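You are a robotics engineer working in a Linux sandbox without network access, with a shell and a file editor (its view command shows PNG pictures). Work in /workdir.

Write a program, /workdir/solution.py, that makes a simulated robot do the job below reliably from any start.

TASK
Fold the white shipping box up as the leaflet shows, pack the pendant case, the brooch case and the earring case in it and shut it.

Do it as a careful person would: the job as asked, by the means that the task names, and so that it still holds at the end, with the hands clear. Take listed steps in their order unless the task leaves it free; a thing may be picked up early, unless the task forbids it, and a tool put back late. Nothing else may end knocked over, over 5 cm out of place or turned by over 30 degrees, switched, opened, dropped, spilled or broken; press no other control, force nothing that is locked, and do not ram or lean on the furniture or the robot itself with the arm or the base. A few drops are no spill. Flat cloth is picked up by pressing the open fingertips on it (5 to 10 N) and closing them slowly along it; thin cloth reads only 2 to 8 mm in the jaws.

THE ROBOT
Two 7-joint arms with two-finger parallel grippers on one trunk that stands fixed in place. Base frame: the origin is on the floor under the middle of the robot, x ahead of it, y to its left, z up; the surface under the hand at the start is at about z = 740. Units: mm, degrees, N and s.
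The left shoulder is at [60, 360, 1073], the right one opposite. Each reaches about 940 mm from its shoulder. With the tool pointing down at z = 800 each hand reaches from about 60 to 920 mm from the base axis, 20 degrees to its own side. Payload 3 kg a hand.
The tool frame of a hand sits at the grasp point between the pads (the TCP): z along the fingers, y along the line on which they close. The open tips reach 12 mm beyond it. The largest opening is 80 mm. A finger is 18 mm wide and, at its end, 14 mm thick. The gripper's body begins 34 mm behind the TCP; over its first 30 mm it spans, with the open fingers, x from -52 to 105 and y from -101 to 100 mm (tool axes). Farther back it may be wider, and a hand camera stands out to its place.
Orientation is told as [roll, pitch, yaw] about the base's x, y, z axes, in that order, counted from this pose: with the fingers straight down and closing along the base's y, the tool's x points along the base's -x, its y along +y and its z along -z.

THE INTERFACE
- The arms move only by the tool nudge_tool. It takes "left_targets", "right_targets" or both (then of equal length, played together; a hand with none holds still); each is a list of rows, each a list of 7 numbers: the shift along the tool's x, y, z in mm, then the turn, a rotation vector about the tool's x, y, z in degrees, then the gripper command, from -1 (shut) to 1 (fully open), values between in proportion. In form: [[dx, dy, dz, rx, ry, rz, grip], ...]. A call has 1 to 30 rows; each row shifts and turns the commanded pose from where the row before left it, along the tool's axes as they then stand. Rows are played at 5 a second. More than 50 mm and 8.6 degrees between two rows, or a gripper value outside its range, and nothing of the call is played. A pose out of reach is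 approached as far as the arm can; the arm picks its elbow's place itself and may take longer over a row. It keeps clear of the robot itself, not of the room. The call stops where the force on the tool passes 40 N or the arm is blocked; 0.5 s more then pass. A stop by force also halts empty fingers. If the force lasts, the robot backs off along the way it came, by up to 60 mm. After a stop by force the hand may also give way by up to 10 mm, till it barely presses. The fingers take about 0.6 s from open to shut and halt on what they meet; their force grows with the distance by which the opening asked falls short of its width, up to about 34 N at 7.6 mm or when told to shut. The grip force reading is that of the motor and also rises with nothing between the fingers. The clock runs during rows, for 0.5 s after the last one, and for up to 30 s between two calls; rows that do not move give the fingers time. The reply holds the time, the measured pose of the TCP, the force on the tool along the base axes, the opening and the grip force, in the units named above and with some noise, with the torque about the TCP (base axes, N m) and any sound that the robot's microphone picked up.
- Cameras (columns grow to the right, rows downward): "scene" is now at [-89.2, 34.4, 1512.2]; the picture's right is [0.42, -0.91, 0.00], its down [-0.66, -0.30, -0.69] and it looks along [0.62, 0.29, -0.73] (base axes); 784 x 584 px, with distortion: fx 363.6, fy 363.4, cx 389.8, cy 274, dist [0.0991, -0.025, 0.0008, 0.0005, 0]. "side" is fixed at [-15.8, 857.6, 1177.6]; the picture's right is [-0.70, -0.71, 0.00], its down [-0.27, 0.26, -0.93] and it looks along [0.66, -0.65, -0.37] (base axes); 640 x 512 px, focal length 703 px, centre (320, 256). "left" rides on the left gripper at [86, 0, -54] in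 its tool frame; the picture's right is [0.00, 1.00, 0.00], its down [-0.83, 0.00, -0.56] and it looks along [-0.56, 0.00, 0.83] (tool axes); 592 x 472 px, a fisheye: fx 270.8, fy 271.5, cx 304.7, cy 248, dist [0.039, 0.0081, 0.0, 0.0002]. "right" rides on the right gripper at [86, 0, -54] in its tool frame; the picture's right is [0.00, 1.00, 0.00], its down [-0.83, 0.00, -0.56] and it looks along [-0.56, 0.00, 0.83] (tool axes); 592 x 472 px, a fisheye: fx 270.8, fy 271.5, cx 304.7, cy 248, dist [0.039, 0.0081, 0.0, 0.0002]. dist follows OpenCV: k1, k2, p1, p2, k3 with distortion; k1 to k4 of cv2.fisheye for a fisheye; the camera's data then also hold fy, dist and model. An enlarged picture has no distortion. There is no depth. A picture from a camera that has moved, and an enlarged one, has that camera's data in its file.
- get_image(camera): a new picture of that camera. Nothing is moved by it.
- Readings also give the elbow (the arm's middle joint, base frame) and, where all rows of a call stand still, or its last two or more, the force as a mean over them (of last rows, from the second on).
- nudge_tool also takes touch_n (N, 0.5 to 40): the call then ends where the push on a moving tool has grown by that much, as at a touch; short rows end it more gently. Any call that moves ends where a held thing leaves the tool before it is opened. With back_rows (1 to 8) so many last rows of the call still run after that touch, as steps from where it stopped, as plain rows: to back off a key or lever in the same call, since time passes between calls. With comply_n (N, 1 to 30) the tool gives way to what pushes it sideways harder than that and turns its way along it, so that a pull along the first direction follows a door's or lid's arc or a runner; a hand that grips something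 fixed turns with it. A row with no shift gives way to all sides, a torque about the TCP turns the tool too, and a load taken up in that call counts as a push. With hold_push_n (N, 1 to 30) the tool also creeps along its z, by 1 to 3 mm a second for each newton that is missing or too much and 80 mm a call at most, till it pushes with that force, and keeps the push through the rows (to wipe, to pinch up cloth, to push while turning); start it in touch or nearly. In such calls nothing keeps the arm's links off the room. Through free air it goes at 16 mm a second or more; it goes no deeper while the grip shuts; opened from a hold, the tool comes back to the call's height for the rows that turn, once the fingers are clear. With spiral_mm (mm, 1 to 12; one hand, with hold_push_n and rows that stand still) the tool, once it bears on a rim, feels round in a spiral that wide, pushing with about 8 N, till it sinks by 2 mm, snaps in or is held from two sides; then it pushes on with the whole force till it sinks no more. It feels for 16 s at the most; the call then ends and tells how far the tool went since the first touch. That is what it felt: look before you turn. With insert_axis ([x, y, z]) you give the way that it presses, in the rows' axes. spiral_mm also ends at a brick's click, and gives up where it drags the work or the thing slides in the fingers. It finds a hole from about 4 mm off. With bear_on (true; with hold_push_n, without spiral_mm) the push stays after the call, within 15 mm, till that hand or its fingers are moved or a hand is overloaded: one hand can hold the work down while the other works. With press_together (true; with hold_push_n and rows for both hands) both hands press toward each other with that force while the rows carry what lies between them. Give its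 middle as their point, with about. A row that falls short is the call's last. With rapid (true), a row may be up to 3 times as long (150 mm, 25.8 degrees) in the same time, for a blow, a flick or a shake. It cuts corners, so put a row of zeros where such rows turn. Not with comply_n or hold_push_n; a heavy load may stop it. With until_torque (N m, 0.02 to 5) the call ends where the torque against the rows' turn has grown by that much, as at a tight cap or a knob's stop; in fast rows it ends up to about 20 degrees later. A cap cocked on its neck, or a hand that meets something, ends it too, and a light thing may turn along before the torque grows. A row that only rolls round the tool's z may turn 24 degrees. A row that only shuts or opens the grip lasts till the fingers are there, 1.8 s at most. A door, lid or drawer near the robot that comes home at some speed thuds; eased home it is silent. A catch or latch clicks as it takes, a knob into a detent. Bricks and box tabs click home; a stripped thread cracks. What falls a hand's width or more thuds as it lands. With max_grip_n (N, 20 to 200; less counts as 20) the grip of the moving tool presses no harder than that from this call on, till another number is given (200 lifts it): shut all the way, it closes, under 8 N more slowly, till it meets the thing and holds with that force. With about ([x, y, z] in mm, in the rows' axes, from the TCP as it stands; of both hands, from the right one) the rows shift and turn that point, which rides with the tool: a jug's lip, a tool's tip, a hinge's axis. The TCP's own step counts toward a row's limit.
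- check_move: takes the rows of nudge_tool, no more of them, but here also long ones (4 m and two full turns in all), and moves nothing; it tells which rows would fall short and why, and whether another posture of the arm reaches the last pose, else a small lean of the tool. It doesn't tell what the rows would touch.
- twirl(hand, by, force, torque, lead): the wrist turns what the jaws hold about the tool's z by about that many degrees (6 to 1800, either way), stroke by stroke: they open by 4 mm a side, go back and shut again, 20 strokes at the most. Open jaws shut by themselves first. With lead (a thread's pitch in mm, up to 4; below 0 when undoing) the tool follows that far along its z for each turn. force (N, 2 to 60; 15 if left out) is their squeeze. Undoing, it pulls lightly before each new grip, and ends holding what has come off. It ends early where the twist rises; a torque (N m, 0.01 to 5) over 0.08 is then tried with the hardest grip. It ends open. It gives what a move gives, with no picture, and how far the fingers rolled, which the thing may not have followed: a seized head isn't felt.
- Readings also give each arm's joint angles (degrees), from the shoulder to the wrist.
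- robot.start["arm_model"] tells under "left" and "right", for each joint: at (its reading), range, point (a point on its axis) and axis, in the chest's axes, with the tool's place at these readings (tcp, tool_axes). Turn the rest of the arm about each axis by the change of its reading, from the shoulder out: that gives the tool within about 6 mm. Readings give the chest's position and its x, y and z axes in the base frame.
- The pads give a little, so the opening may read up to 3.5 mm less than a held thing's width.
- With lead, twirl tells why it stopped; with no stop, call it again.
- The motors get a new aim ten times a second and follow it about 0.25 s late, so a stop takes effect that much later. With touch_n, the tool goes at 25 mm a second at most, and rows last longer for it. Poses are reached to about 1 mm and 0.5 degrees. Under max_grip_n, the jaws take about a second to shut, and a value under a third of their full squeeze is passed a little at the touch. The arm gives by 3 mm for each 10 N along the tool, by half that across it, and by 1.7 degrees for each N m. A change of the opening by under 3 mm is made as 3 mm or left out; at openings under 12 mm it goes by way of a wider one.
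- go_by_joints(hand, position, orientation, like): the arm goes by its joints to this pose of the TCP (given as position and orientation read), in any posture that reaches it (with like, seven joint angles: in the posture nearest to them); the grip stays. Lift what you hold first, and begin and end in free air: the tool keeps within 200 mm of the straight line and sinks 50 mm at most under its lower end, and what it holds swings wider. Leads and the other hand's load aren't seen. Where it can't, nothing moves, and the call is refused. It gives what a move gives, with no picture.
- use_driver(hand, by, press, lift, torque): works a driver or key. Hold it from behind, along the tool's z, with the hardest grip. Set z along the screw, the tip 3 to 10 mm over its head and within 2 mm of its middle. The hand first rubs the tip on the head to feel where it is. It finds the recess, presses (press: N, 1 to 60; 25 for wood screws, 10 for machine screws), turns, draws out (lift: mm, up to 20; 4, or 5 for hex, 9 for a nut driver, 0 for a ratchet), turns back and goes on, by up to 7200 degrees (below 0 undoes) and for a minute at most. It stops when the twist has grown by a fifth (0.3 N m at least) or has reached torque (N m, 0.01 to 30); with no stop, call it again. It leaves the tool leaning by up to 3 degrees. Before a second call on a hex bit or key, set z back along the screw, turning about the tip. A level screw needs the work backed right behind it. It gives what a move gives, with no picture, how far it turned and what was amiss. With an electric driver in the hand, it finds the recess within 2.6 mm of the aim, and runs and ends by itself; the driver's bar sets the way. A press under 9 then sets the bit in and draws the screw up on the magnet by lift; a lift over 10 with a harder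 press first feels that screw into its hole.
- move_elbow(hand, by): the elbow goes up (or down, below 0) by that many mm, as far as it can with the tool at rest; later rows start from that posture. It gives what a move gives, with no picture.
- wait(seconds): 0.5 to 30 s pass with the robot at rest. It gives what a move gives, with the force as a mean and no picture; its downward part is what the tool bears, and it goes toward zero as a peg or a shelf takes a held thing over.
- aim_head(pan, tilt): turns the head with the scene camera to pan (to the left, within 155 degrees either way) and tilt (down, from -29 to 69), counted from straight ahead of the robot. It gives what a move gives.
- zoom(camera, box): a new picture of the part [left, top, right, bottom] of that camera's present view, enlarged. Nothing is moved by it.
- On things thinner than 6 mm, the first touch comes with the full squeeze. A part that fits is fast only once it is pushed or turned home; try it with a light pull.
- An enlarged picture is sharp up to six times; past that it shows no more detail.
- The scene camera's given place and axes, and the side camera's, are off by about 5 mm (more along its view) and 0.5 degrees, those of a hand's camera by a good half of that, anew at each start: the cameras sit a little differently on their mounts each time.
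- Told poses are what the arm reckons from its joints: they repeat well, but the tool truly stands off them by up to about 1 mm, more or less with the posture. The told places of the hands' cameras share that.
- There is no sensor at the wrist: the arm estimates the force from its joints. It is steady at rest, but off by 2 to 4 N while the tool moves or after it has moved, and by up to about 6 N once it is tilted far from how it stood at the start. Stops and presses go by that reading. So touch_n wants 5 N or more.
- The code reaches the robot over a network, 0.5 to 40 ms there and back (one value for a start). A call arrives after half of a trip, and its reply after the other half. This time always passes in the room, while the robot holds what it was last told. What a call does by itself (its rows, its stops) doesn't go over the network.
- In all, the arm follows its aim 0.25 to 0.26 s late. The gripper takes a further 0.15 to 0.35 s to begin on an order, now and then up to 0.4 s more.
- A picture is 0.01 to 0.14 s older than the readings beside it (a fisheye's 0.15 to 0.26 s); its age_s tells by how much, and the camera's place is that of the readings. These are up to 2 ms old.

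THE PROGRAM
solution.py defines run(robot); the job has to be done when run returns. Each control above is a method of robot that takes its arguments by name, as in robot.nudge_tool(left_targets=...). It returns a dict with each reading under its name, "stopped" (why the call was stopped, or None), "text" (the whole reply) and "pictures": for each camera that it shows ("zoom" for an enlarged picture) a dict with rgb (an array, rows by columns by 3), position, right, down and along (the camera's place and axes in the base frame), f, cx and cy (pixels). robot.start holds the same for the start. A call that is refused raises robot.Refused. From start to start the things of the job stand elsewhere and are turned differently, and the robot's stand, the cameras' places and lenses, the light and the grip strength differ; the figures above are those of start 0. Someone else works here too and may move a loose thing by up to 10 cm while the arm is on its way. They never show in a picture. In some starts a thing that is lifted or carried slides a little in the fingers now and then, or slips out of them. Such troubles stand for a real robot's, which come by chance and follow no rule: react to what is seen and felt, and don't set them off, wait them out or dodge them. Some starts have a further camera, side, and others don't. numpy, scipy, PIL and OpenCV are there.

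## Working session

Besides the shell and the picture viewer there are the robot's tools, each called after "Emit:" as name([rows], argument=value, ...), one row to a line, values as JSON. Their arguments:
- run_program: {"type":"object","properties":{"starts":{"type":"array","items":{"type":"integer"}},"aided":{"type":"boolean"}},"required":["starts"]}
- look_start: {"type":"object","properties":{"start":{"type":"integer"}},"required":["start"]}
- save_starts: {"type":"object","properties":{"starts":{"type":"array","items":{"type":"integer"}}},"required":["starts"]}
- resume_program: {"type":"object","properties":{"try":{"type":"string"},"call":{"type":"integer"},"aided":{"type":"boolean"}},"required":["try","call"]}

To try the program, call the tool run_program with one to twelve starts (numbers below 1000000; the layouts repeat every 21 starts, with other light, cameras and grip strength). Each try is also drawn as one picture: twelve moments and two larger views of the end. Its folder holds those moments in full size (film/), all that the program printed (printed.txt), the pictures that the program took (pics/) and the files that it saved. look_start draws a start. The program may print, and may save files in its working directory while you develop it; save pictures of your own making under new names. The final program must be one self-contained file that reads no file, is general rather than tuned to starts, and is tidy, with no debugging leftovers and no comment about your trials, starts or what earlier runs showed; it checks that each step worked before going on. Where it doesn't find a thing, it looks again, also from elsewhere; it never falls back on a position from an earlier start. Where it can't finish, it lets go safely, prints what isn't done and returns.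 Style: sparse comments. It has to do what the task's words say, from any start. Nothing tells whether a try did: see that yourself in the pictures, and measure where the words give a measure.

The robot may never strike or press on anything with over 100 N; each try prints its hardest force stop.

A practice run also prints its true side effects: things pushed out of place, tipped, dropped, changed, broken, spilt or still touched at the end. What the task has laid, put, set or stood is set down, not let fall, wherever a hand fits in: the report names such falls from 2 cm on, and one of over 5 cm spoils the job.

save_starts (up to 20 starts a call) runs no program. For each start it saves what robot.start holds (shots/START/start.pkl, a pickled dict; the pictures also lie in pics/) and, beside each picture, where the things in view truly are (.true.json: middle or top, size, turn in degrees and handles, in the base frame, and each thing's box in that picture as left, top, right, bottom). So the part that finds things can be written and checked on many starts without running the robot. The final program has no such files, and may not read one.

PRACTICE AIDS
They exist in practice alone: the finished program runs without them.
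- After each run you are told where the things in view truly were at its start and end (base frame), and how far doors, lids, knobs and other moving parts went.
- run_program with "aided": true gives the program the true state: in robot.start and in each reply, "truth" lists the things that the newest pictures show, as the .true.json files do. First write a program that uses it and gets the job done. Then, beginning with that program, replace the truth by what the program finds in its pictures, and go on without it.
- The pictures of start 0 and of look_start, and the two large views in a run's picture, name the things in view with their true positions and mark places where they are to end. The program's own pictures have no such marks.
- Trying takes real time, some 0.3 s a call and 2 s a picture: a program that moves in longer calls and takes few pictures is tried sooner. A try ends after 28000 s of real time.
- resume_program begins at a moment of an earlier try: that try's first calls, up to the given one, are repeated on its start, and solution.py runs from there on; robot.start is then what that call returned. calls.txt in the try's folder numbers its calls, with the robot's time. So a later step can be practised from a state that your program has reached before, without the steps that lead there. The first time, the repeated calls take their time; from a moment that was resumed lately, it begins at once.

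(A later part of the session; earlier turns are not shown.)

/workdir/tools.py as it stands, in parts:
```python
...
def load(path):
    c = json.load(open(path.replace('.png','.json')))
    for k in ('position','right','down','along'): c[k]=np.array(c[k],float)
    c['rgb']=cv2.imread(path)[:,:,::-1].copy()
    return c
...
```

Emit:
run_program(starts=[65,66,67,68,69,70,71,72,73,74], aided=false)

```text
start 65: the program ran to its end; ended at 1015 s after 634 calls; force stops 1, the hardest at 40 N; side effects: none; picture: runs/091_start65/film.png
truly, at the start (base frame, mm): white shipping box middle [620.0, 120.0, 741.0], turned -180.0 degrees; pendant case middle [561.0, 415.0, 756.0], turned -69.0 degrees; white shipping box inside top [620.0, 118.0, 743.0], turned -180.0 degrees; brooch case middle [637.0, 452.0, 756.0], turned -64.0 degrees; earring case middle [712.0, 489.0, 756.0], turned -59.0 degrees; white shipping box back wall middle [620.0, 24.0, 741.0], turned to -0.0 degrees (shut 90.0, open 0.0); white shipping box lid middle [620.0, -67.0, 741.0], turned to 0.0 degrees (shut 90.0, open 0.0); order board middle [637.0, 452.0, 743.0], turned -64.0 degrees; white shipping box right back ear middle [500.0, 24.0, 741.0], turned to 0.0 degrees (shut 90.0, open 0.0); white shipping box right lid wing middle [510.0, -70.0, 741.0], turned to 0.0 degrees (shut 90.0, open 0.0); white shipping box left back ear middle [740.0, 24.0, 741.0], turned to 0.0 degrees (shut 90.0, open 0.0); white shipping box left lid wing middle [730.0, -70.0, 741.0], turned to 0.0 degrees (shut 90.0, open 0.0); box leaflet middle [880.0, 60.0, 873.0], turned -90.0 degrees; white shipping box lid flap middle [620.0, -153.0, 741.0], turned to 0.0 degrees (shut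 90.0, open 0.0); white shipping box right side middle [499.0, 120.0, 741.0], turned to 0.0 degrees (shut 90.0, open 0.0); white shipping box left side middle [741.0, 120.0, 741.0], turned to 0.0 degrees (shut 90.0, open 0.0)
truly, at the end (base frame, mm): white shipping box middle [502.0, 120.0, 741.0], turned 179.0 degrees; pendant case middle [449.0, 118.0, 753.0], turned -93.0 degrees; white shipping box inside top [502.0, 118.0, 743.0], turned 179.0 degrees; brooch case middle [507.0, 117.0, 753.0], turned -93.0 degrees; earring case middle [564.0, 116.0, 753.0], turned -92.0 degrees; white shipping box wall top middle [504.0, 188.0, 790.0], turned to 86.4 degrees (shut 90.0, open 0.0); white shipping box front wall middle [504.0, 192.0, 766.0], turned to 89.4 degrees (shut 90.0, open 0.0); white shipping box inner wall middle [504.0, 185.0, 766.0], turned to 92.8 degrees (shut 90.0, open 0.0); white shipping box lid flap middle [504.0, 180.0, 769.0], turned to 86.6 degrees (shut 90.0, open 0.0); white shipping box right front ear middle [436.0, 190.0, 766.0], turned to 89.6 degrees (shut 90.0, open 0.0); white shipping box left front ear middle [571.0, 187.0, 766.0], turned to 89.6 degrees (shut 90.0, open 0.0); white shipping box lid middle [502.0, 113.0, 789.0], turned to 93.1 degrees (shut 90.0, open 0.0); white shipping box back wall middle [501.0, 47.0, 766.0], turned to 87.5 degrees (shut 90.0, open 0.0); white shipping box right back ear middle [431.0, 54.0, 766.0], turned to 90.4 degrees (shut 90.0, open 0.0); white shipping box left back ear middle [571.0, 50.0, 766.0], turned to 90.3 degrees (shut 90.0, open 0.0); white shipping box right lid wing middle [411.0, 118.0, 771.0], turned to 92.4 degrees (shut 90.0, open 0.0)
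truly, parts that move: white shipping box back wall turns from 90 (shut) to 0 (open) degrees: -0 at the start, -1 to 90.6 on the way, 87.5 at the end; white shipping box lid turns from 90 (shut) to 0 (open) degrees: 0 at the start, -2.5 to 93.1 on the way, 93.1 at the end; white shipping box right back ear turns from 90 (shut) to 0 (open) degrees: 0 at the start, -17.5 to 158.8 on the way, 90.4 at the end; white shipping box right lid wing turns from 90 (shut) to 0 (open) degrees: 0 at the start, 0 to 155.5 on the way, 92.4 at the end; white shipping box left back ear turns from 90 (shut) to 0 (open) degrees: 0 at the start, -22.3 to 158.2 on the way, 90.3 at the end; white shipping box left lid wing turns from 90 (shut) to 0 (open) degrees: 0 at the start, 0 to 159.1 on the way, 94.5 at the end; white shipping box lid flap turns from 90 (shut) to 0 (open) degrees: 0 at the start, 0 to 109.8 on the way, 86.6 at the end; white shipping box right side turns from 90 (shut) to 0 (open) degrees: 0 at the start, 0 to 143.9 on the way, 89.3 at the end
raising the sides: stopped in row 9 (left hand): the force on the tool passed its limit at 40 N (the readings are from after the stop); the commanded pose is now the measured one
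The box is folded, packed and shut.

start 66: the program ran to its end; ended at 986 s after 603 calls; force stops 0; side effects: none; picture: runs/091_start66/film.png
truly, at the start (base frame, mm): white shipping box middle [670.0, 120.0, 741.0], turned -180.0 degrees; pendant case middle [505.0, 445.0, 756.0], turned -104.0 degrees; white shipping box inside top [670.0, 118.0, 743.0], turned -180.0 degrees; brooch case middle [590.0, 433.0, 756.0], turned -99.0 degrees; earring case middle [672.0, 420.0, 756.0], turned -94.0 degrees; white shipping box right lid wing middle [560.0, -69.0, 741.0], turned to 0.0 degrees (shut 90.0, open 0.0); order board middle [590.0, 433.0, 743.0], turned -99.0 degrees; white shipping box right back ear middle [550.0, 25.0, 741.0], turned to 0.0 degrees (shut 90.0, open 0.0); white shipping box right side middle [549.0, 120.0, 741.0], turned to 0.0 degrees (shut 90.0, open 0.0); white shipping box lid middle [670.0, -66.0, 741.0], turned to 0.0 degrees (shut 90.0, open 0.0); white shipping box back wall middle [670.0, 24.0, 741.0], turned to -0.0 degrees (shut 90.0, open 0.0); white shipping box lid flap middle [670.0, -152.0, 741.0], turned to 0.0 degrees (shut 90.0, open 0.0); white shipping box right front ear middle [549.0, 217.0, 741.0], turned to -0.0 degrees (shut 90.0, open 0.0); white shipping box inner wall middle [670.0, 270.0, 741.0], turned to 0.0 degrees (shut 90.0, open 0.0); white shipping box left lid wing middle [780.0, -69.0, 741.0], turned to 0.0 degrees (shut 90.0, open 0.0); white shipping box wall top middle [670.0, 243.0, 741.0], turned to -0.0 degrees (shut 90.0, open 0.0)
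truly, at the end (base frame, mm): white shipping box middle [502.0, 118.0, 741.0], turned 180.0 degrees; pendant case middle [448.0, 116.0, 753.0], turned -91.0 degrees; white shipping box inside top [502.0, 117.0, 743.0], turned 180.0 degrees; brooch case middle [507.0, 115.0, 753.0], turned -91.0 degrees; earring case middle [562.0, 115.0, 753.0], turned -90.0 degrees; white shipping box wall top middle [503.0, 187.0, 790.0], turned to 85.8 degrees (shut 90.0, open 0.0); white shipping box front wall middle [503.0, 190.0, 766.0], turned to 89.4 degrees (shut 90.0, open 0.0); white shipping box inner wall middle [503.0, 183.0, 766.0], turned to 93.3 degrees (shut 90.0, open 0.0); white shipping box lid flap middle [503.0, 179.0, 767.0], turned to 86.1 degrees (shut 90.0, open 0.0); white shipping box right front ear middle [435.0, 187.0, 766.0], turned to 89.6 degrees (shut 90.0, open 0.0); white shipping box left front ear middle [570.0, 186.0, 766.0], turned to 89.6 degrees (shut 90.0, open 0.0); white shipping box lid middle [502.0, 111.0, 788.0], turned to 93.6 degrees (shut 90.0, open 0.0); white shipping box back wall middle [502.0, 46.0, 766.0], turned to 87.4 degrees (shut 90.0, open 0.0); white shipping box right back ear middle [432.0, 50.0, 766.0], turned to 89.5 degrees (shut 90.0, open 0.0); white shipping box left back ear middle [572.0, 50.0, 766.0], turned to 89.5 degrees (shut 90.0, open 0.0); white shipping box right lid wing middle [411.0, 114.0, 770.0], turned to 92.6 degrees (shut 90.0, open 0.0)
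truly, parts that move: white shipping box right lid wing turns from 90 (shut) to 0 (open) degrees: 0 at the start, 0 to 156.8 on the way, 92.6 at the end; white shipping box right back ear turns from 90 (shut) to 0 (open) degrees: 0 at the start, -18.2 to 158.1 on the way, 89.5 at the end; white shipping box right side turns from 90 (shut) to 0 (open) degrees: 0 at the start, 0 to 144.2 on the way, 89.4 at the end; white shipping box lid turns from 90 (shut) to 0 (open) degrees: 0 at the start, -2.5 to 93.6 on the way, 93.6 at the end; white shipping box back wall turns from 90 (shut) to 0 (open) degrees: -0 at the start, -0.6 to 90.6 on the way, 87.4 at the end; white shipping box lid flap turns from 90 (shut) to 0 (open) degrees: 0 at the start, 0 to 108.2 on the way, 86.1 at the end; white shipping box right front ear turns from 90 (shut) to 0 (open) degrees: -0 at the start, -17.9 to 140.4 on the way, 89.6 at the end; white shipping box inner wall turns from 90 (shut) to 0 (open) degrees: 0 at the start, 0 to 109.3 on the way, 93.3 at the end
The box is folded, packed and shut.

start 67: the program ran to its end; ended at 972 s after 604 calls; force stops 0; side effects: none; picture: runs/091_start67/film.png
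truly, at the start (base frame, mm): white shipping box middle [620.0, 120.0, 741.0], turned -180.0 degrees; pendant case middle [630.0, 396.0, 756.0], turned 47.0 degrees; white shipping box inside top [620.0, 118.0, 743.0], turned -180.0 degrees; brooch case middle [563.0, 448.0, 756.0], turned 53.0 degrees; earring case middle [497.0, 498.0, 756.0], turned 58.0 degrees; white shipping box back wall middle [620.0, 24.0, 741.0], turned to -0.0 degrees (shut 90.0, open 0.0); white shipping box lid middle [620.0, -67.0, 741.0], turned to 0.0 degrees (shut 90.0, open 0.0); white shipping box right back ear middle [500.0, 24.0, 741.0], turned to 0.0 degrees (shut 90.0, open 0.0); white shipping box right lid wing middle [510.0, -70.0, 741.0], turned to 0.0 degrees (shut 90.0, open 0.0); white shipping box right side middle [499.0, 120.0, 741.0], turned to 0.0 degrees (shut 90.0, open 0.0); white shipping box left back ear middle [740.0, 24.0, 741.0], turned to 0.0 degrees (shut 90.0, open 0.0); white shipping box lid flap middle [620.0, -153.0, 741.0], turned to 0.0 degrees (shut 90.0, open 0.0); white shipping box left lid wing middle [730.0, -70.0, 741.0], turned to 0.0 degrees (shut 90.0, open 0.0); white shipping box left side middle [741.0, 120.0, 741.0], turned to 0.0 degrees (shut 90.0, open 0.0); box leaflet middle [880.0, 60.0, 873.0], turned -90.0 degrees; white shipping box front wall middle [620.0, 215.0, 741.0], turned to -0.0 degrees (shut 90.0, open 0.0)
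truly, at the end (base frame, mm): white shipping box middle [504.0, 118.0, 741.0], turned 180.0 degrees; pendant case middle [450.0, 114.0, 753.0], turned 89.0 degrees; white shipping box inside top [504.0, 116.0, 743.0], turned 180.0 degrees; brooch case middle [509.0, 114.0, 753.0], turned 88.0 degrees; earring case middle [562.0, 114.0, 753.0], turned 90.0 degrees; white shipping box wall top middle [505.0, 186.0, 790.0], turned to 87.1 degrees (shut 90.0, open 0.0); white shipping box front wall middle [505.0, 189.0, 766.0], turned to 89.4 degrees (shut 90.0, open 0.0); white shipping box inner wall middle [505.0, 182.0, 766.0], turned to 92.1 degrees (shut 90.0, open 0.0); white shipping box lid flap middle [505.0, 178.0, 768.0], turned to 86.3 degrees (shut 90.0, open 0.0); white shipping box right front ear middle [437.0, 186.0, 766.0], turned to 89.6 degrees (shut 90.0, open 0.0); white shipping box left front ear middle [572.0, 186.0, 766.0], turned to 89.6 degrees (shut 90.0, open 0.0); white shipping box lid middle [504.0, 110.0, 789.0], turned to 93.4 degrees (shut 90.0, open 0.0); white shipping box back wall middle [504.0, 45.0, 766.0], turned to 87.4 degrees (shut 90.0, open 0.0); white shipping box right back ear middle [434.0, 50.0, 766.0], turned to 89.5 degrees (shut 90.0, open 0.0); white shipping box left back ear middle [574.0, 49.0, 766.0], turned to 89.4 degrees (shut 90.0, open 0.0); white shipping box right lid wing middle [413.0, 114.0, 770.0], turned to 91.3 degrees (shut 90.0, open 0.0)
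truly, parts that move: white shipping box back wall turns from 90 (shut) to 0 (open) degrees: -0 at the start, -1.7 to 90.6 on the way, 87.4 at the end; white shipping box lid turns from 90 (shut) to 0 (open) degrees: 0 at the start, -2.5 to 93.4 on the way, 93.4 at the end; white shipping box right back ear turns from 90 (shut) to 0 (open) degrees: 0 at the start, -19.9 to 157.9 on the way, 89.5 at the end; white shipping box right lid wing turns from 90 (shut) to 0 (open) degrees: 0 at the start, 0 to 154.3 on the way, 91.3 at the end; white shipping box right side turns from 90 (shut) to 0 (open) degrees: 0 at the start, 0 to 144.8 on the way, 89.3 at the end; white shipping box left back ear turns from 90 (shut) to 0 (open) degrees: 0 at the start, -24.5 to 157.4 on the way, 89.4 at the end; white shipping box lid flap turns from 90 (shut) to 0 (open) degrees: 0 at the start, 0 to 109.4 on the way, 86.3 at the end; white shipping box left lid wing turns from 90 (shut) to 0 (open) degrees: 0 at the start, 0 to 160.3 on the way, 94.6 at the end
The box is folded, packed and shut.

start 68: the program ran to its end; ended at 1056 s after 686 calls; force stops 1, the hardest at 40 N; side effects: none; picture: runs/091_start68/film.png
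truly, at the start (base frame, mm): white shipping box middle [670.0, 120.0, 741.0], turned -180.0 degrees; pendant case middle [596.0, 363.0, 756.0], turned -15.0 degrees; white shipping box inside top [670.0, 118.0, 743.0], turned -180.0 degrees; brooch case middle [610.0, 447.0, 756.0], turned -10.0 degrees; earring case middle [624.0, 529.0, 756.0], turned -5.0 degrees; white shipping box right back ear middle [550.0, 24.0, 741.0], turned to 0.0 degrees (shut 90.0, open 0.0); white shipping box right side middle [549.0, 120.0, 741.0], turned to 0.0 degrees (shut 90.0, open 0.0); white shipping box right lid wing middle [560.0, -70.0, 741.0], turned to 0.0 degrees (shut 90.0, open 0.0); white shipping box right front ear middle [549.0, 217.0, 741.0], turned to -0.0 degrees (shut 90.0, open 0.0); white shipping box back wall middle [670.0, 24.0, 741.0], turned to -0.0 degrees (shut 90.0, open 0.0); white shipping box lid middle [670.0, -67.0, 741.0], turned to 0.0 degrees (shut 90.0, open 0.0); order board middle [610.0, 447.0, 743.0], turned -10.0 degrees; white shipping box front wall middle [670.0, 215.0, 741.0], turned to -0.0 degrees (shut 90.0, open 0.0); white shipping box wall top middle [670.0, 243.0, 741.0], turned to -0.0 degrees (shut 90.0, open 0.0); white shipping box lid flap middle [670.0, -153.0, 741.0], turned to 0.0 degrees (shut 90.0, open 0.0); white shipping box inner wall middle [670.0, 270.0, 741.0], turned to 0.0 degrees (shut 90.0, open 0.0)
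truly, at the end (base frame, mm): white shipping box middle [501.0, 117.0, 741.0], turned -180.0 degrees; pendant case middle [446.0, 114.0, 753.0], turned 0.0 degrees; white shipping box inside top [501.0, 116.0, 743.0], turned -180.0 degrees; brooch case middle [506.0, 113.0, 753.0], turned -1.0 degrees; earring case middle [559.0, 113.0, 753.0], turned 0.0 degrees; white shipping box wall top middle [501.0, 186.0, 790.0], turned to 86.7 degrees (shut 90.0, open 0.0); white shipping box front wall middle [501.0, 189.0, 766.0], turned to 89.4 degrees (shut 90.0, open 0.0); white shipping box inner wall middle [501.0, 182.0, 766.0], turned to 92.4 degrees (shut 90.0, open 0.0); white shipping box lid flap middle [501.0, 178.0, 767.0], turned to 86.1 degrees (shut 90.0, open 0.0); white shipping box right front ear middle [433.0, 186.0, 766.0], turned to 89.6 degrees (shut 90.0, open 0.0); white shipping box left front ear middle [568.0, 186.0, 766.0], turned to 89.6 degrees (shut 90.0, open 0.0); white shipping box lid middle [501.0, 110.0, 788.0], turned to 93.6 degrees (shut 90.0, open 0.0); white shipping box back wall middle [501.0, 45.0, 766.0], turned to 87.4 degrees (shut 90.0, open 0.0); white shipping box right back ear middle [431.0, 49.0, 766.0], turned to 89.5 degrees (shut 90.0, open 0.0); white shipping box left back ear middle [571.0, 49.0, 766.0], turned to 89.5 degrees (shut 90.0, open 0.0); white shipping box right lid wing middle [409.0, 113.0, 770.0], turned to 91.8 degrees (shut 90.0, open 0.0)
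truly, parts that move: white shipping box right back ear turns from 90 (shut) to 0 (open) degrees: 0 at the start, -19.1 to 158.9 on the way, 89.5 at the end; white shipping box right side turns from 90 (shut) to 0 (open) degrees: 0 at the start, 0 to 144.5 on the way, 89.4 at the end; white shipping box right lid wing turns from 90 (shut) to 0 (open) degrees: 0 at the start, 0 to 155.6 on the way, 91.8 at the end; white shipping box right front ear turns from 90 (shut) to 0 (open) degrees: -0 at the start, -18.8 to 140.7 on the way, 89.6 at the end; white shipping box back wall turns from 90 (shut) to 0 (open) degrees: -0 at the start, -1 to 90.6 on the way, 87.4 at the end; white shipping box lid turns from 90 (shut) to 0 (open) degrees: 0 at the start, -2.5 to 93.6 on the way, 93.6 at the end; white shipping box front wall turns from 90 (shut) to 0 (open) degrees: -0 at the start, -0 to 90.9 on the way, 89.4 at the end; white shipping box wall top turns from 90 (shut) to 0 (open) degrees: -0 at the start, -0.2 to 98 on the way, 86.7 at the end
raising the sides: stopped in row 3 (left hand): the force on the tool passed its limit at 40 N (the readings are from after the stop); the commanded pose is now the measured one
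packing the earring case: the earring case has moved
The box is folded, packed and shut.

start 69: the program ran to its end; ended at 966 s after 604 calls; force stops 0; side effects: none; picture: runs/091_start69/film.png
truly, at the start (base frame, mm): white shipping box middle [670.0, 120.0, 741.0], turned -180.0 degrees; pendant case middle [628.0, 403.0, 756.0], turned -86.0 degrees; white shipping box inside top [670.0, 118.0, 743.0], turned -180.0 degrees; brooch case middle [712.0, 417.0, 756.0], turned -81.0 degrees; earring case middle [794.0, 431.0, 756.0], turned -76.0 degrees; white shipping box back wall middle [670.0, 24.0, 741.0], turned to -0.0 degrees (shut 90.0, open 0.0); white shipping box lid middle [670.0, -67.0, 741.0], turned to 0.0 degrees (shut 90.0, open 0.0); white shipping box right back ear middle [550.0, 24.0, 741.0], turned to 0.0 degrees (shut 90.0, open 0.0); white shipping box right lid wing middle [560.0, -70.0, 741.0], turned to 0.0 degrees (shut 90.0, open 0.0); white shipping box left back ear middle [790.0, 24.0, 741.0], turned to 0.0 degrees (shut 90.0, open 0.0); white shipping box left lid wing middle [780.0, -70.0, 741.0], turned to 0.0 degrees (shut 90.0, open 0.0); white shipping box lid flap middle [670.0, -153.0, 741.0], turned to 0.0 degrees (shut 90.0, open 0.0); white shipping box right side middle [549.0, 120.0, 741.0], turned to 0.0 degrees (shut 90.0, open 0.0); white shipping box left side middle [791.0, 120.0, 741.0], turned to 0.0 degrees (shut 90.0, open 0.0); box leaflet middle [930.0, 60.0, 873.0], turned -90.0 degrees; white shipping box front wall middle [670.0, 215.0, 741.0], turned to -0.0 degrees (shut 90.0, open 0.0)
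truly, at the end (base frame, mm): white shipping box middle [502.0, 120.0, 741.0], turned 179.0 degrees; pendant case middle [448.0, 117.0, 753.0], turned -91.0 degrees; white shipping box inside top [502.0, 118.0, 743.0], turned 179.0 degrees; brooch case middle [507.0, 116.0, 753.0], turned -91.0 degrees; earring case middle [560.0, 115.0, 753.0], turned -91.0 degrees; white shipping box wall top middle [502.0, 188.0, 790.0], turned to 87.4 degrees (shut 90.0, open 0.0); white shipping box front wall middle [502.0, 192.0, 766.0], turned to 89.4 degrees (shut 90.0, open 0.0); white shipping box inner wall middle [502.0, 184.0, 766.0], turned to 91.8 degrees (shut 90.0, open 0.0); white shipping box lid flap middle [502.0, 180.0, 768.0], turned to 86.2 degrees (shut 90.0, open 0.0); white shipping box right front ear middle [435.0, 189.0, 766.0], turned to 89.6 degrees (shut 90.0, open 0.0); white shipping box left front ear middle [570.0, 188.0, 766.0], turned to 89.6 degrees (shut 90.0, open 0.0); white shipping box lid middle [502.0, 113.0, 788.0], turned to 93.5 degrees (shut 90.0, open 0.0); white shipping box back wall middle [501.0, 47.0, 766.0], turned to 87.4 degrees (shut 90.0, open 0.0); white shipping box right back ear middle [431.0, 52.0, 766.0], turned to 89.5 degrees (shut 90.0, open 0.0); white shipping box left back ear middle [571.0, 51.0, 766.0], turned to 89.5 degrees (shut 90.0, open 0.0); white shipping box right lid wing middle [410.0, 116.0, 770.0], turned to 92.5 degrees (shut 90.0, open 0.0)
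truly, parts that move: white shipping box back wall turns from 90 (shut) to 0 (open) degrees: -0 at the start, -1.5 to 90.6 on the way, 87.4 at the end; white shipping box lid turns from 90 (shut) to 0 (open) degrees: 0 at the start, -2.5 to 93.5 on the way, 93.5 at the end; white shipping box right back ear turns from 90 (shut) to 0 (open) degrees: 0 at the start, -19.3 to 157.1 on the way, 89.5 at the end; white shipping box right lid wing turns from 90 (shut) to 0 (open) degrees: 0 at the start, 0 to 156.2 on the way, 92.5 at the end; white shipping box left back ear turns from 90 (shut) to 0 (open) degrees: 0 at the start, -22 to 158.3 on the way, 89.5 at the end; white shipping box left lid wing turns from 90 (shut) to 0 (open) degrees: 0 at the start, 0 to 160.4 on the way, 94.8 at the end; white shipping box lid flap turns from 90 (shut) to 0 (open) degrees: 0 at the start, 0 to 107.3 on the way, 86.2 at the end; white shipping box right side turns from 90 (shut) to 0 (open) degrees: 0 at the start, 0 to 144.6 on the way, 89.4 at the end
The box is folded, packed and shut.

start 70: the program ran to its end; ended at 998 s after 609 calls; force stops 0; side effects: none; picture: runs/091_start70/film.png
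truly, at the start (base frame, mm): white shipping box middle [670.0, 120.0, 741.0], turned -180.0 degrees; pendant case middle [589.0, 466.0, 756.0], turned -105.0 degrees; white shipping box inside top [670.0, 118.0, 743.0], turned -180.0 degrees; brooch case middle [673.0, 451.0, 756.0], turned -100.0 degrees; earring case middle [754.0, 437.0, 756.0], turned -95.0 degrees; order board middle [673.0, 451.0, 743.0], turned -100.0 degrees; white shipping box right back ear middle [550.0, 24.0, 741.0], turned to 0.0 degrees (shut 90.0, open 0.0); white shipping box right side middle [549.0, 120.0, 741.0], turned to 0.0 degrees (shut 90.0, open 0.0); white shipping box right lid wing middle [560.0, -70.0, 741.0], turned to 0.0 degrees (shut 90.0, open 0.0); white shipping box right front ear middle [549.0, 217.0, 741.0], turned to -0.0 degrees (shut 90.0, open 0.0); white shipping box inner wall middle [670.0, 270.0, 741.0], turned to 0.0 degrees (shut 90.0, open 0.0); white shipping box wall top middle [670.0, 243.0, 741.0], turned to -0.0 degrees (shut 90.0, open 0.0); white shipping box front wall middle [670.0, 215.0, 741.0], turned to -0.0 degrees (shut 90.0, open 0.0); white shipping box back wall middle [670.0, 24.0, 741.0], turned to -0.0 degrees (shut 90.0, open 0.0); white shipping box lid middle [670.0, -67.0, 741.0], turned to 0.0 degrees (shut 90.0, open 0.0)
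truly, at the end (base frame, mm): white shipping box middle [502.0, 117.0, 741.0], turned 180.0 degrees; pendant case middle [447.0, 113.0, 753.0], turned -91.0 degrees; white shipping box inside top [502.0, 115.0, 743.0], turned 180.0 degrees; brooch case middle [505.0, 112.0, 753.0], turned -91.0 degrees; earring case middle [561.0, 113.0, 753.0], turned -91.0 degrees; white shipping box wall top middle [502.0, 186.0, 790.0], turned to 87.0 degrees (shut 90.0, open 0.0); white shipping box front wall middle [502.0, 189.0, 766.0], turned to 89.4 degrees (shut 90.0, open 0.0); white shipping box inner wall middle [502.0, 182.0, 766.0], turned to 92.1 degrees (shut 90.0, open 0.0); white shipping box lid flap middle [502.0, 177.0, 767.0], turned to 85.8 degrees (shut 90.0, open 0.0); white shipping box right front ear middle [435.0, 186.0, 766.0], turned to 89.6 degrees (shut 90.0, open 0.0); white shipping box left front ear middle [570.0, 185.0, 766.0], turned to 89.6 degrees (shut 90.0, open 0.0); white shipping box lid middle [502.0, 110.0, 788.0], turned to 93.9 degrees (shut 90.0, open 0.0); white shipping box back wall middle [501.0, 44.0, 766.0], turned to 87.5 degrees (shut 90.0, open 0.0); white shipping box right back ear middle [432.0, 49.0, 766.0], turned to 89.5 degrees (shut 90.0, open 0.0); white shipping box left back ear middle [571.0, 48.0, 766.0], turned to 89.4 degrees (shut 90.0, open 0.0); white shipping box right lid wing middle [410.0, 113.0, 770.0], turned to 92.1 degrees (shut 90.0, open 0.0)
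truly, parts that move: white shipping box right back ear turns from 90 (shut) to 0 (open) degrees: 0 at the start, -19.7 to 157.3 on the way, 89.5 at the end; white shipping box right side turns from 90 (shut) to 0 (open) degrees: 0 at the start, 0 to 144.7 on the way, 89.5 at the end; white shipping box right lid wing turns from 90 (shut) to 0 (open) degrees: 0 at the start, 0 to 155.7 on the way, 92.1 at the end; white shipping box right front ear turns from 90 (shut) to 0 (open) degrees: -0 at the start, -19.3 to 141.3 on the way, 89.6 at the end; white shipping box inner wall turns from 90 (shut) to 0 (open) degrees: 0 at the start, 0 to 109.4 on the way, 92.1 at the end; white shipping box wall top turns from 90 (shut) to 0 (open) degrees: -0 at the start, -0.2 to 97.8 on the way, 87 at the end; white shipping box front wall turns from 90 (shut) to 0 (open) degrees: -0 at the start, -0 to 90.8 on the way, 89.4 at the end; white shipping box back wall turns from 90 (shut) to 0 (open) degrees: -0 at the start, -1.2 to 90.6 on the way, 87.5 at the end
The box is folded, packed and shut.

start 71: the program ran to its end; ended at 983 s after 612 calls; force stops 0; side effects: none; picture: runs/091_start71/film.png
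truly, at the start (base frame, mm): white shipping box middle [670.0, 120.0, 741.0], turned -180.0 degrees; pendant case middle [597.0, 485.0, 756.0], turned -117.0 degrees; white shipping box inside top [670.0, 118.0, 743.0], turned -180.0 degrees; brooch case middle [675.0, 453.0, 756.0], turned -112.0 degrees; earring case middle [753.0, 422.0, 756.0], turned -107.0 degrees; white shipping box right lid wing middle [560.0, -69.0, 741.0], turned to 0.0 degrees (shut 90.0, open 0.0); white shipping box right back ear middle [550.0, 25.0, 741.0], turned to 0.0 degrees (shut 90.0, open 0.0); order board middle [675.0, 453.0, 743.0], turned -112.0 degrees; white shipping box right side middle [549.0, 120.0, 741.0], turned to 0.0 degrees (shut 90.0, open 0.0); white shipping box lid middle [670.0, -66.0, 741.0], turned to 0.0 degrees (shut 90.0, open 0.0); white shipping box back wall middle [670.0, 24.0, 741.0], turned to -0.0 degrees (shut 90.0, open 0.0); white shipping box lid flap middle [670.0, -152.0, 741.0], turned to 0.0 degrees (shut 90.0, open 0.0); white shipping box inner wall middle [670.0, 270.0, 741.0], turned to 0.0 degrees (shut 90.0, open 0.0); white shipping box right front ear middle [549.0, 217.0, 741.0], turned to -0.0 degrees (shut 90.0, open 0.0); white shipping box wall top middle [670.0, 243.0, 741.0], turned to -0.0 degrees (shut 90.0, open 0.0); white shipping box front wall middle [670.0, 216.0, 741.0], turned to -0.0 degrees (shut 90.0, open 0.0)
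truly, at the end (base frame, mm): white shipping box middle [502.0, 118.0, 741.0], turned -180.0 degrees; pendant case middle [448.0, 115.0, 753.0], turned -90.0 degrees; white shipping box inside top [502.0, 116.0, 743.0], turned -180.0 degrees; brooch case middle [506.0, 114.0, 753.0], turned -90.0 degrees; earring case middle [561.0, 115.0, 753.0], turned -90.0 degrees; white shipping box wall top middle [502.0, 186.0, 790.0], turned to 86.4 degrees (shut 90.0, open 0.0); white shipping box front wall middle [502.0, 190.0, 766.0], turned to 89.4 degrees (shut 90.0, open 0.0); white shipping box inner wall middle [502.0, 182.0, 766.0], turned to 92.7 degrees (shut 90.0, open 0.0); white shipping box lid flap middle [502.0, 178.0, 768.0], turned to 86.2 degrees (shut 90.0, open 0.0); white shipping box right front ear middle [434.0, 186.0, 766.0], turned to 89.6 degrees (shut 90.0, open 0.0); white shipping box left front ear middle [569.0, 186.0, 766.0], turned to 89.6 degrees (shut 90.0, open 0.0); white shipping box lid middle [502.0, 111.0, 788.0], turned to 93.4 degrees (shut 90.0, open 0.0); white shipping box back wall middle [502.0, 45.0, 766.0], turned to 87.4 degrees (shut 90.0, open 0.0); white shipping box right back ear middle [433.0, 49.0, 766.0], turned to 89.6 degrees (shut 90.0, open 0.0); white shipping box left back ear middle [572.0, 50.0, 766.0], turned to 89.5 degrees (shut 90.0, open 0.0); white shipping box right lid wing middle [411.0, 113.0, 770.0], turned to 92.7 degrees (shut 90.0, open 0.0)
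truly, parts that move: white shipping box right lid wing turns from 90 (shut) to 0 (open) degrees: 0 at the start, 0 to 156.2 on the way, 92.7 at the end; white shipping box right back ear turns from 90 (shut) to 0 (open) degrees: 0 at the start, -19 to 157.8 on the way, 89.6 at the end; white shipping box right side turns from 90 (shut) to 0 (open) degrees: 0 at the start, 0 to 144.5 on the way, 89.4 at the end; white shipping box lid turns from 90 (shut) to 0 (open) degrees: 0 at the start, -2.5 to 93.4 on the way, 93.4 at the end; white shipping box back wall turns from 90 (shut) to 0 (open) degrees: -0 at the start, -1.3 to 90.6 on the way, 87.4 at the end; white shipping box lid flap turns from 90 (shut) to 0 (open) degrees: 0 at the start, 0 to 110 on the way, 86.2 at the end; white shipping box inner wall turns from 90 (shut) to 0 (open) degrees: 0 at the start, 0 to 108.7 on the way, 92.7 at the end; white shipping box right front ear turns from 90 (shut) to 0 (open) degrees: -0 at the start, -18.6 to 140.8 on the way, 89.6 at the end
The box is folded, packed and shut.

start 72: the program ran to its end; ended at 1078 s after 717 calls; force stops 0; side effects: none; picture: runs/091_start72/film.png
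truly, at the start (base frame, mm): white shipping box middle [620.0, 120.0, 741.0], turned -180.0 degrees; pendant case middle [505.0, 385.0, 756.0], turned -76.0 degrees; white shipping box inside top [620.0, 118.0, 743.0], turned -180.0 degrees; brooch case middle [585.0, 412.0, 756.0], turned -71.0 degrees; earring case middle [664.0, 439.0, 756.0], turned -66.0 degrees; white shipping box right lid wing middle [510.0, -69.0, 741.0], turned to 0.0 degrees (shut 90.0, open 0.0); white shipping box right back ear middle [500.0, 25.0, 741.0], turned to 0.0 degrees (shut 90.0, open 0.0); white shipping box lid middle [620.0, -66.0, 741.0], turned to 0.0 degrees (shut 90.0, open 0.0); white shipping box back wall middle [620.0, 24.0, 741.0], turned to -0.0 degrees (shut 90.0, open 0.0); white shipping box lid flap middle [620.0, -152.0, 741.0], turned to 0.0 degrees (shut 90.0, open 0.0); white shipping box right side middle [499.0, 120.0, 741.0], turned to 0.0 degrees (shut 90.0, open 0.0); white shipping box left lid wing middle [730.0, -69.0, 741.0], turned to 0.0 degrees (shut 90.0, open 0.0); order board middle [585.0, 412.0, 743.0], turned -71.0 degrees; white shipping box left back ear middle [740.0, 25.0, 741.0], turned to 0.0 degrees (shut 90.0, open 0.0); white shipping box right front ear middle [499.0, 217.0, 741.0], turned to -0.0 degrees (shut 90.0, open 0.0); white shipping box left side middle [741.0, 120.0, 741.0], turned to 0.0 degrees (shut 90.0, open 0.0)
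truly, at the end (base frame, mm): white shipping box middle [502.0, 118.0, 741.0], turned -180.0 degrees; pendant case middle [448.0, 115.0, 753.0], turned -91.0 degrees; white shipping box inside top [502.0, 116.0, 743.0], turned -180.0 degrees; brooch case middle [507.0, 115.0, 753.0], turned -91.0 degrees; earring case middle [561.0, 162.0, 765.0], turned -90.0 degrees; white shipping box lid flap middle [503.0, -77.0, 888.0], turned to 62.6 degrees (shut 90.0, open 0.0); white shipping box lid middle [503.0, -35.0, 822.0], turned to 0.5 degrees (shut 90.0, open 0.0); white shipping box right lid wing middle [413.0, -25.0, 837.0], turned to 98.2 degrees (shut 90.0, open 0.0); white shipping box left lid wing middle [593.0, -25.0, 837.0], turned to 94.2 degrees (shut 90.0, open 0.0); white shipping box wall top middle [502.0, 186.0, 790.0], turned to 87.8 degrees (shut 90.0, open 0.0); white shipping box front wall middle [502.0, 190.0, 766.0], turned to 89.4 degrees (shut 90.0, open 0.0); white shipping box inner wall middle [502.0, 182.0, 766.0], turned to 91.4 degrees (shut 90.0, open 0.0); white shipping box right front ear middle [434.0, 186.0, 766.0], turned to 89.6 degrees (shut 90.0, open 0.0); white shipping box left front ear middle [569.0, 186.0, 766.0], turned to 89.6 degrees (shut 90.0, open 0.0); white shipping box back wall middle [503.0, 29.0, 758.0], turned to 44.4 degrees (shut 90.0, open 0.0); white shipping box right back ear middle [433.0, 50.0, 766.0], turned to 92.2 degrees (shut 90.0, open 0.0)
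truly, parts that move: white shipping box right lid wing turns from 90 (shut) to 0 (open) degrees: 0 at the start, 0 to 164 on the way, 98.2 at the end; white shipping box right back ear turns from 90 (shut) to 0 (open) degrees: 0 at the start, -19.3 to 157.6 on the way, 92.2 at the end; white shipping box lid turns from 90 (shut) to 0 (open) degrees: 0 at the start, -2.5 to 11 on the way, 0.5 at the end; white shipping box back wall turns from 90 (shut) to 0 (open) degrees: -0 at the start, -0.7 to 44.8 on the way, 44.4 at the end; white shipping box lid flap turns from 90 (shut) to 0 (open) degrees: 0 at the start, 0 to 107.5 on the way, 62.6 at the end; white shipping box right side turns from 90 (shut) to 0 (open) degrees: 0 at the start, 0 to 144.6 on the way, 89.1 at the end; white shipping box left lid wing turns from 90 (shut) to 0 (open) degrees: 0 at the start, 0 to 158.4 on the way, 94.2 at the end; white shipping box left back ear turns from 90 (shut) to 0 (open) degrees: 0 at the start, -27.8 to 158.7 on the way, 93.2 at the end
packing the earring case: stopped in row 19 (left hand): the held thing left the tool; the commanded pose is now the measured one
packing the earring case: the earring case is not in sight
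packing the earring case: the earring case is not in sight
packing the earring case: the earring case is not in sight
packing the earring case: the earring case is not in sight
packing the earring case: the earring case is not in sight
Not done: packing the earring case, checking the packing, shutting the lid

start 73: the program ran to its end; ended at 1095 s after 711 calls; force stops 1, the hardest at 40 N; side effects: none; picture: runs/091_start73/film.png
truly, at the start (base frame, mm): white shipping box middle [620.0, 120.0, 741.0], turned -180.0 degrees; pendant case middle [500.0, 424.0, 756.0], turned -95.0 degrees; white shipping box inside top [620.0, 118.0, 743.0], turned -180.0 degrees; brooch case middle [585.0, 423.0, 756.0], turned -90.0 degrees; earring case middle [668.0, 422.0, 756.0], turned -85.0 degrees; white shipping box back wall middle [620.0, 24.0, 741.0], turned to -0.0 degrees (shut 90.0, open 0.0); white shipping box lid middle [620.0, -67.0, 741.0], turned to 0.0 degrees (shut 90.0, open 0.0); white shipping box right back ear middle [500.0, 24.0, 741.0], turned to 0.0 degrees (shut 90.0, open 0.0); white shipping box right lid wing middle [510.0, -70.0, 741.0], turned to 0.0 degrees (shut 90.0, open 0.0); white shipping box left back ear middle [740.0, 24.0, 741.0], turned to 0.0 degrees (shut 90.0, open 0.0); white shipping box left lid wing middle [730.0, -70.0, 741.0], turned to 0.0 degrees (shut 90.0, open 0.0); white shipping box lid flap middle [620.0, -153.0, 741.0], turned to 0.0 degrees (shut 90.0, open 0.0); white shipping box right side middle [499.0, 120.0, 741.0], turned to 0.0 degrees (shut 90.0, open 0.0); white shipping box left side middle [741.0, 120.0, 741.0], turned to 0.0 degrees (shut 90.0, open 0.0);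 box leaflet middle [880.0, 60.0, 873.0], turned -90.0 degrees; white shipping box front wall middle [620.0, 215.0, 741.0], turned to -0.0 degrees (shut 90.0, open 0.0)
truly, at the end (base frame, mm): white shipping box middle [508.0, 118.0, 741.0], turned 179.0 degrees; pendant case middle [455.0, 114.0, 753.0], turned -93.0 degrees; white shipping box inside top [508.0, 116.0, 743.0], turned 179.0 degrees; brooch case middle [514.0, 114.0, 753.0], turned -92.0 degrees; earring case middle [566.0, 114.0, 753.0], turned -92.0 degrees; white shipping box wall top middle [509.0, 186.0, 790.0], turned to 86.6 degrees (shut 90.0, open 0.0); white shipping box front wall middle [509.0, 189.0, 766.0], turned to 89.4 degrees (shut 90.0, open 0.0); white shipping box inner wall middle [509.0, 182.0, 766.0], turned to 92.5 degrees (shut 90.0, open 0.0); white shipping box lid flap middle [509.0, 178.0, 766.0], turned to 85.5 degrees (shut 90.0, open 0.0); white shipping box right front ear middle [441.0, 187.0, 766.0], turned to 89.6 degrees (shut 90.0, open 0.0); white shipping box left front ear middle [576.0, 185.0, 766.0], turned to 89.6 degrees (shut 90.0, open 0.0); white shipping box lid middle [508.0, 111.0, 788.0], turned to 94.2 degrees (shut 90.0, open 0.0); white shipping box back wall middle [507.0, 45.0, 766.0], turned to 87.5 degrees (shut 90.0, open 0.0); white shipping box right back ear middle [437.0, 50.0, 766.0], turned to 89.5 degrees (shut 90.0, open 0.0); white shipping box left back ear middle [577.0, 48.0, 766.0], turned to 89.4 degrees (shut 90.0, open 0.0); white shipping box right lid wing middle [417.0, 114.0, 769.0], turned to 91.9 degrees (shut 90.0, open 0.0)
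truly, parts that move: white shipping box back wall turns from 90 (shut) to 0 (open) degrees: -0 at the start, -0.7 to 90.6 on the way, 87.5 at the end; white shipping box lid turns from 90 (shut) to 0 (open) degrees: 0 at the start, -2.5 to 94.2 on the way, 94.2 at the end; white shipping box right back ear turns from 90 (shut) to 0 (open) degrees: 0 at the start, -20 to 156.5 on the way, 89.5 at the end; white shipping box right lid wing turns from 90 (shut) to 0 (open) degrees: 0 at the start, 0 to 155.5 on the way, 91.9 at the end; white shipping box left back ear turns from 90 (shut) to 0 (open) degrees: 0 at the start, -27.8 to 158.8 on the way, 89.4 at the end; white shipping box left lid wing turns from 90 (shut) to 0 (open) degrees: 0 at the start, 0 to 159.4 on the way, 94 at the end; white shipping box lid flap turns from 90 (shut) to 0 (open) degrees: 0 at the start, 0 to 106.3 on the way, 85.5 at the end; white shipping box right side turns from 90 (shut) to 0 (open) degrees: 0 at the start, 0 to 144.8 on the way, 89.5 at the end
raising the sides: stopped in row 9 (left hand): the force on the tool passed its limit at 40 N (the readings are from after the stop); the commanded pose is now the measured one
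packing the earring case: the earring case does not lie in its place
packing the earring case: the earring case does not lie in its place
The box is folded, packed and shut.

start 74: the program ran to its end; ended at 989 s after 606 calls; force stops 0; side effects: none; picture: runs/091_start74/film.png
truly, at the start (base frame, mm): white shipping box middle [670.0, 120.0, 741.0], turned -180.0 degrees; pendant case middle [618.0, 384.0, 756.0], turned -44.0 degrees; white shipping box inside top [670.0, 118.0, 743.0], turned -180.0 degrees; brooch case middle [671.0, 450.0, 756.0], turned -39.0 degrees; earring case middle [723.0, 515.0, 756.0], turned -34.0 degrees; order board middle [671.0, 450.0, 743.0], turned -39.0 degrees; white shipping box right front ear middle [549.0, 217.0, 741.0], turned to -0.0 degrees (shut 90.0, open 0.0); white shipping box inner wall middle [670.0, 270.0, 741.0], turned to 0.0 degrees (shut 90.0, open 0.0); white shipping box right back ear middle [550.0, 24.0, 741.0], turned to 0.0 degrees (shut 90.0, open 0.0); white shipping box right lid wing middle [560.0, -70.0, 741.0], turned to 0.0 degrees (shut 90.0, open 0.0); white shipping box wall top middle [670.0, 243.0, 741.0], turned to -0.0 degrees (shut 90.0, open 0.0); white shipping box front wall middle [670.0, 215.0, 741.0], turned to -0.0 degrees (shut 90.0, open 0.0); white shipping box right side middle [549.0, 120.0, 741.0], turned to 0.0 degrees (shut 90.0, open 0.0); white shipping box lid middle [670.0, -67.0, 741.0], turned to 0.0 degrees (shut 90.0, open 0.0); white shipping box back wall middle [670.0, 24.0, 741.0], turned to -0.0 degrees (shut 90.0, open 0.0); white shipping box lid flap middle [670.0, -153.0, 741.0], turned to 0.0 degrees (shut 90.0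, open 0.0)
truly, at the end (base frame, mm): white shipping box middle [503.0, 117.0, 741.0], turned 179.0 degrees; pendant case middle [448.0, 113.0, 753.0], turned -1.0 degrees; white shipping box inside top [503.0, 115.0, 743.0], turned 179.0 degrees; brooch case middle [509.0, 112.0, 753.0], turned -2.0 degrees; earring case middle [562.0, 112.0, 753.0], turned 0.0 degrees; white shipping box wall top middle [504.0, 185.0, 790.0], turned to 86.8 degrees (shut 90.0, open 0.0); white shipping box front wall middle [504.0, 189.0, 766.0], turned to 89.4 degrees (shut 90.0, open 0.0); white shipping box inner wall middle [504.0, 181.0, 766.0], turned to 92.3 degrees (shut 90.0, open 0.0); white shipping box lid flap middle [503.0, 177.0, 767.0], turned to 86.0 degrees (shut 90.0, open 0.0); white shipping box right front ear middle [436.0, 186.0, 766.0], turned to 89.6 degrees (shut 90.0, open 0.0); white shipping box left front ear middle [571.0, 184.0, 766.0], turned to 89.6 degrees (shut 90.0, open 0.0); white shipping box lid middle [503.0, 110.0, 788.0], turned to 93.7 degrees (shut 90.0, open 0.0); white shipping box back wall middle [502.0, 44.0, 766.0], turned to 87.5 degrees (shut 90.0, open 0.0); white shipping box right back ear middle [432.0, 49.0, 766.0], turned to 89.5 degrees (shut 90.0, open 0.0); white shipping box left back ear middle [572.0, 48.0, 766.0], turned to 89.4 degrees (shut 90.0, open 0.0); white shipping box right lid wing middle [412.0, 113.0, 770.0], turned to 92.7 degrees (shut 90.0, open 0.0)
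truly, parts that move: white shipping box right front ear turns from 90 (shut) to 0 (open) degrees: -0 at the start, -17.1 to 140.5 on the way, 89.6 at the end; white shipping box inner wall turns from 90 (shut) to 0 (open) degrees: 0 at the start, 0 to 109.1 on the way, 92.3 at the end; white shipping box right back ear turns from 90 (shut) to 0 (open) degrees: 0 at the start, -17.4 to 157 on the way, 89.5 at the end; white shipping box right lid wing turns from 90 (shut) to 0 (open) degrees: 0 at the start, 0 to 157 on the way, 92.7 at the end; white shipping box wall top turns from 90 (shut) to 0 (open) degrees: -0 at the start, -0.2 to 96.8 on the way, 86.8 at the end; white shipping box front wall turns from 90 (shut) to 0 (open) degrees: -0 at the start, -0 to 91 on the way, 89.4 at the end; white shipping box right side turns from 90 (shut) to 0 (open) degrees: 0 at the start, 0 to 143.8 on the way, 89.4 at the end; white shipping box lid turns from 90 (shut) to 0 (open) degrees: 0 at the start, -2.5 to 93.7 on the way, 93.7 at the end
The box is folded, packed and shut.
```

```bash
cd /workdir; cp solution.py old/solution_091.py
python3 - <<'E'
from PIL import Image, ImageDraw
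import glob,json
fs=sorted(glob.glob('runs/091_start72/pics/*_left.png'))
for f in fs[-52:-28]: print(f[-12:-9], json.load(open(f[:-3]+'json'))['position'], end='; ')
print()
fs3=sorted(glob.glob('runs/091_start73/pics/*_left.png'))
for f in fs3[-30:]: print(f[-12:-9], json.load(open(f[:-3]+'json'))['position'], end='; ')
E
```

```text
580 [503.5, 385.2, 820.5]; 584 [421.5, 115.9, 848.6]; 595 [420.7, 115.8, 894.6]; 601 [589.1, 404.5, 946.5]; 604 [587.4, 406.0, 866.2]; 607 [584.8, 405.2, 842.0]; 612 [585.7, 405.4, 818.6]; 621 [406.6, 286.5, 1035.5]; 626 [454.3, 399.7, 1024.6]; 629 [393.8, 129.5, 1025.0]; 632 [554.9, 520.3, 1024.8]; 635 [294.4, 400.7, 1024.4]; 638 [453.9, 400.0, 1024.5]; 641 [393.6, 130.3, 1024.9]; 645 [554.3, 520.1, 1024.8]; 648 [293.9, 400.2, 1023.8]; 652 [406.1, 286.4, 1034.2]; 657 [453.5, 400.2, 1024.5]; 660 [393.5, 129.5, 1024.0]; 663 [553.9, 519.8, 1025.2]; 666 [294.4, 400.1, 1024.9]; 669 [454.6, 399.6, 1024.3]; 672 [394.0, 130.8, 1025.1]; 675 [553.8, 518.7, 1025.4]; 
594 [502.4, 423.6, 862.7]; 597 [499.9, 423.0, 840.8]; 602 [499.2, 424.0, 818.5]; 606 [422.7, 114.4, 848.2]; 617 [422.3, 115.9, 894.1]; 622 [588.9, 415.4, 944.8]; 625 [586.2, 416.2, 863.7]; 629 [583.8, 415.7, 842.4]; 634 [583.5, 415.3, 818.9]; 638 [475.7, 115.4, 849.0]; 649 [490.9, 115.1, 894.3]; 654 [410.5, 287.3, 1034.8]; 659 [493.7, 115.3, 943.5]; 662 [494.2, 116.3, 861.6]; 665 [491.9, 115.6, 838.8]; 671 [491.2, 115.3, 815.5]; 675 [476.6, 114.5, 849.1]; 687 [493.3, 116.2, 894.6]; 692 [411.1, 286.7, 1034.5]; 697 [496.9, 115.3, 943.1]; 700 [496.9, 115.8, 861.2]; 703 [493.8, 114.9, 839.5]; 708 [494.5, 115.2, 816.4]; 712 [480.4, 114.9, 848.5]; 722 [479.8, 114.9, 894.6]; 727 [447.7, 117.8, 925.3]; 729 [447.7, 117.8, 925.3]; 731 [447.7, 117.8, 925.3]; 736 [511.2, 288.3, 849.6]; 761 [424.2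, 267.5, 945.0]; 
```

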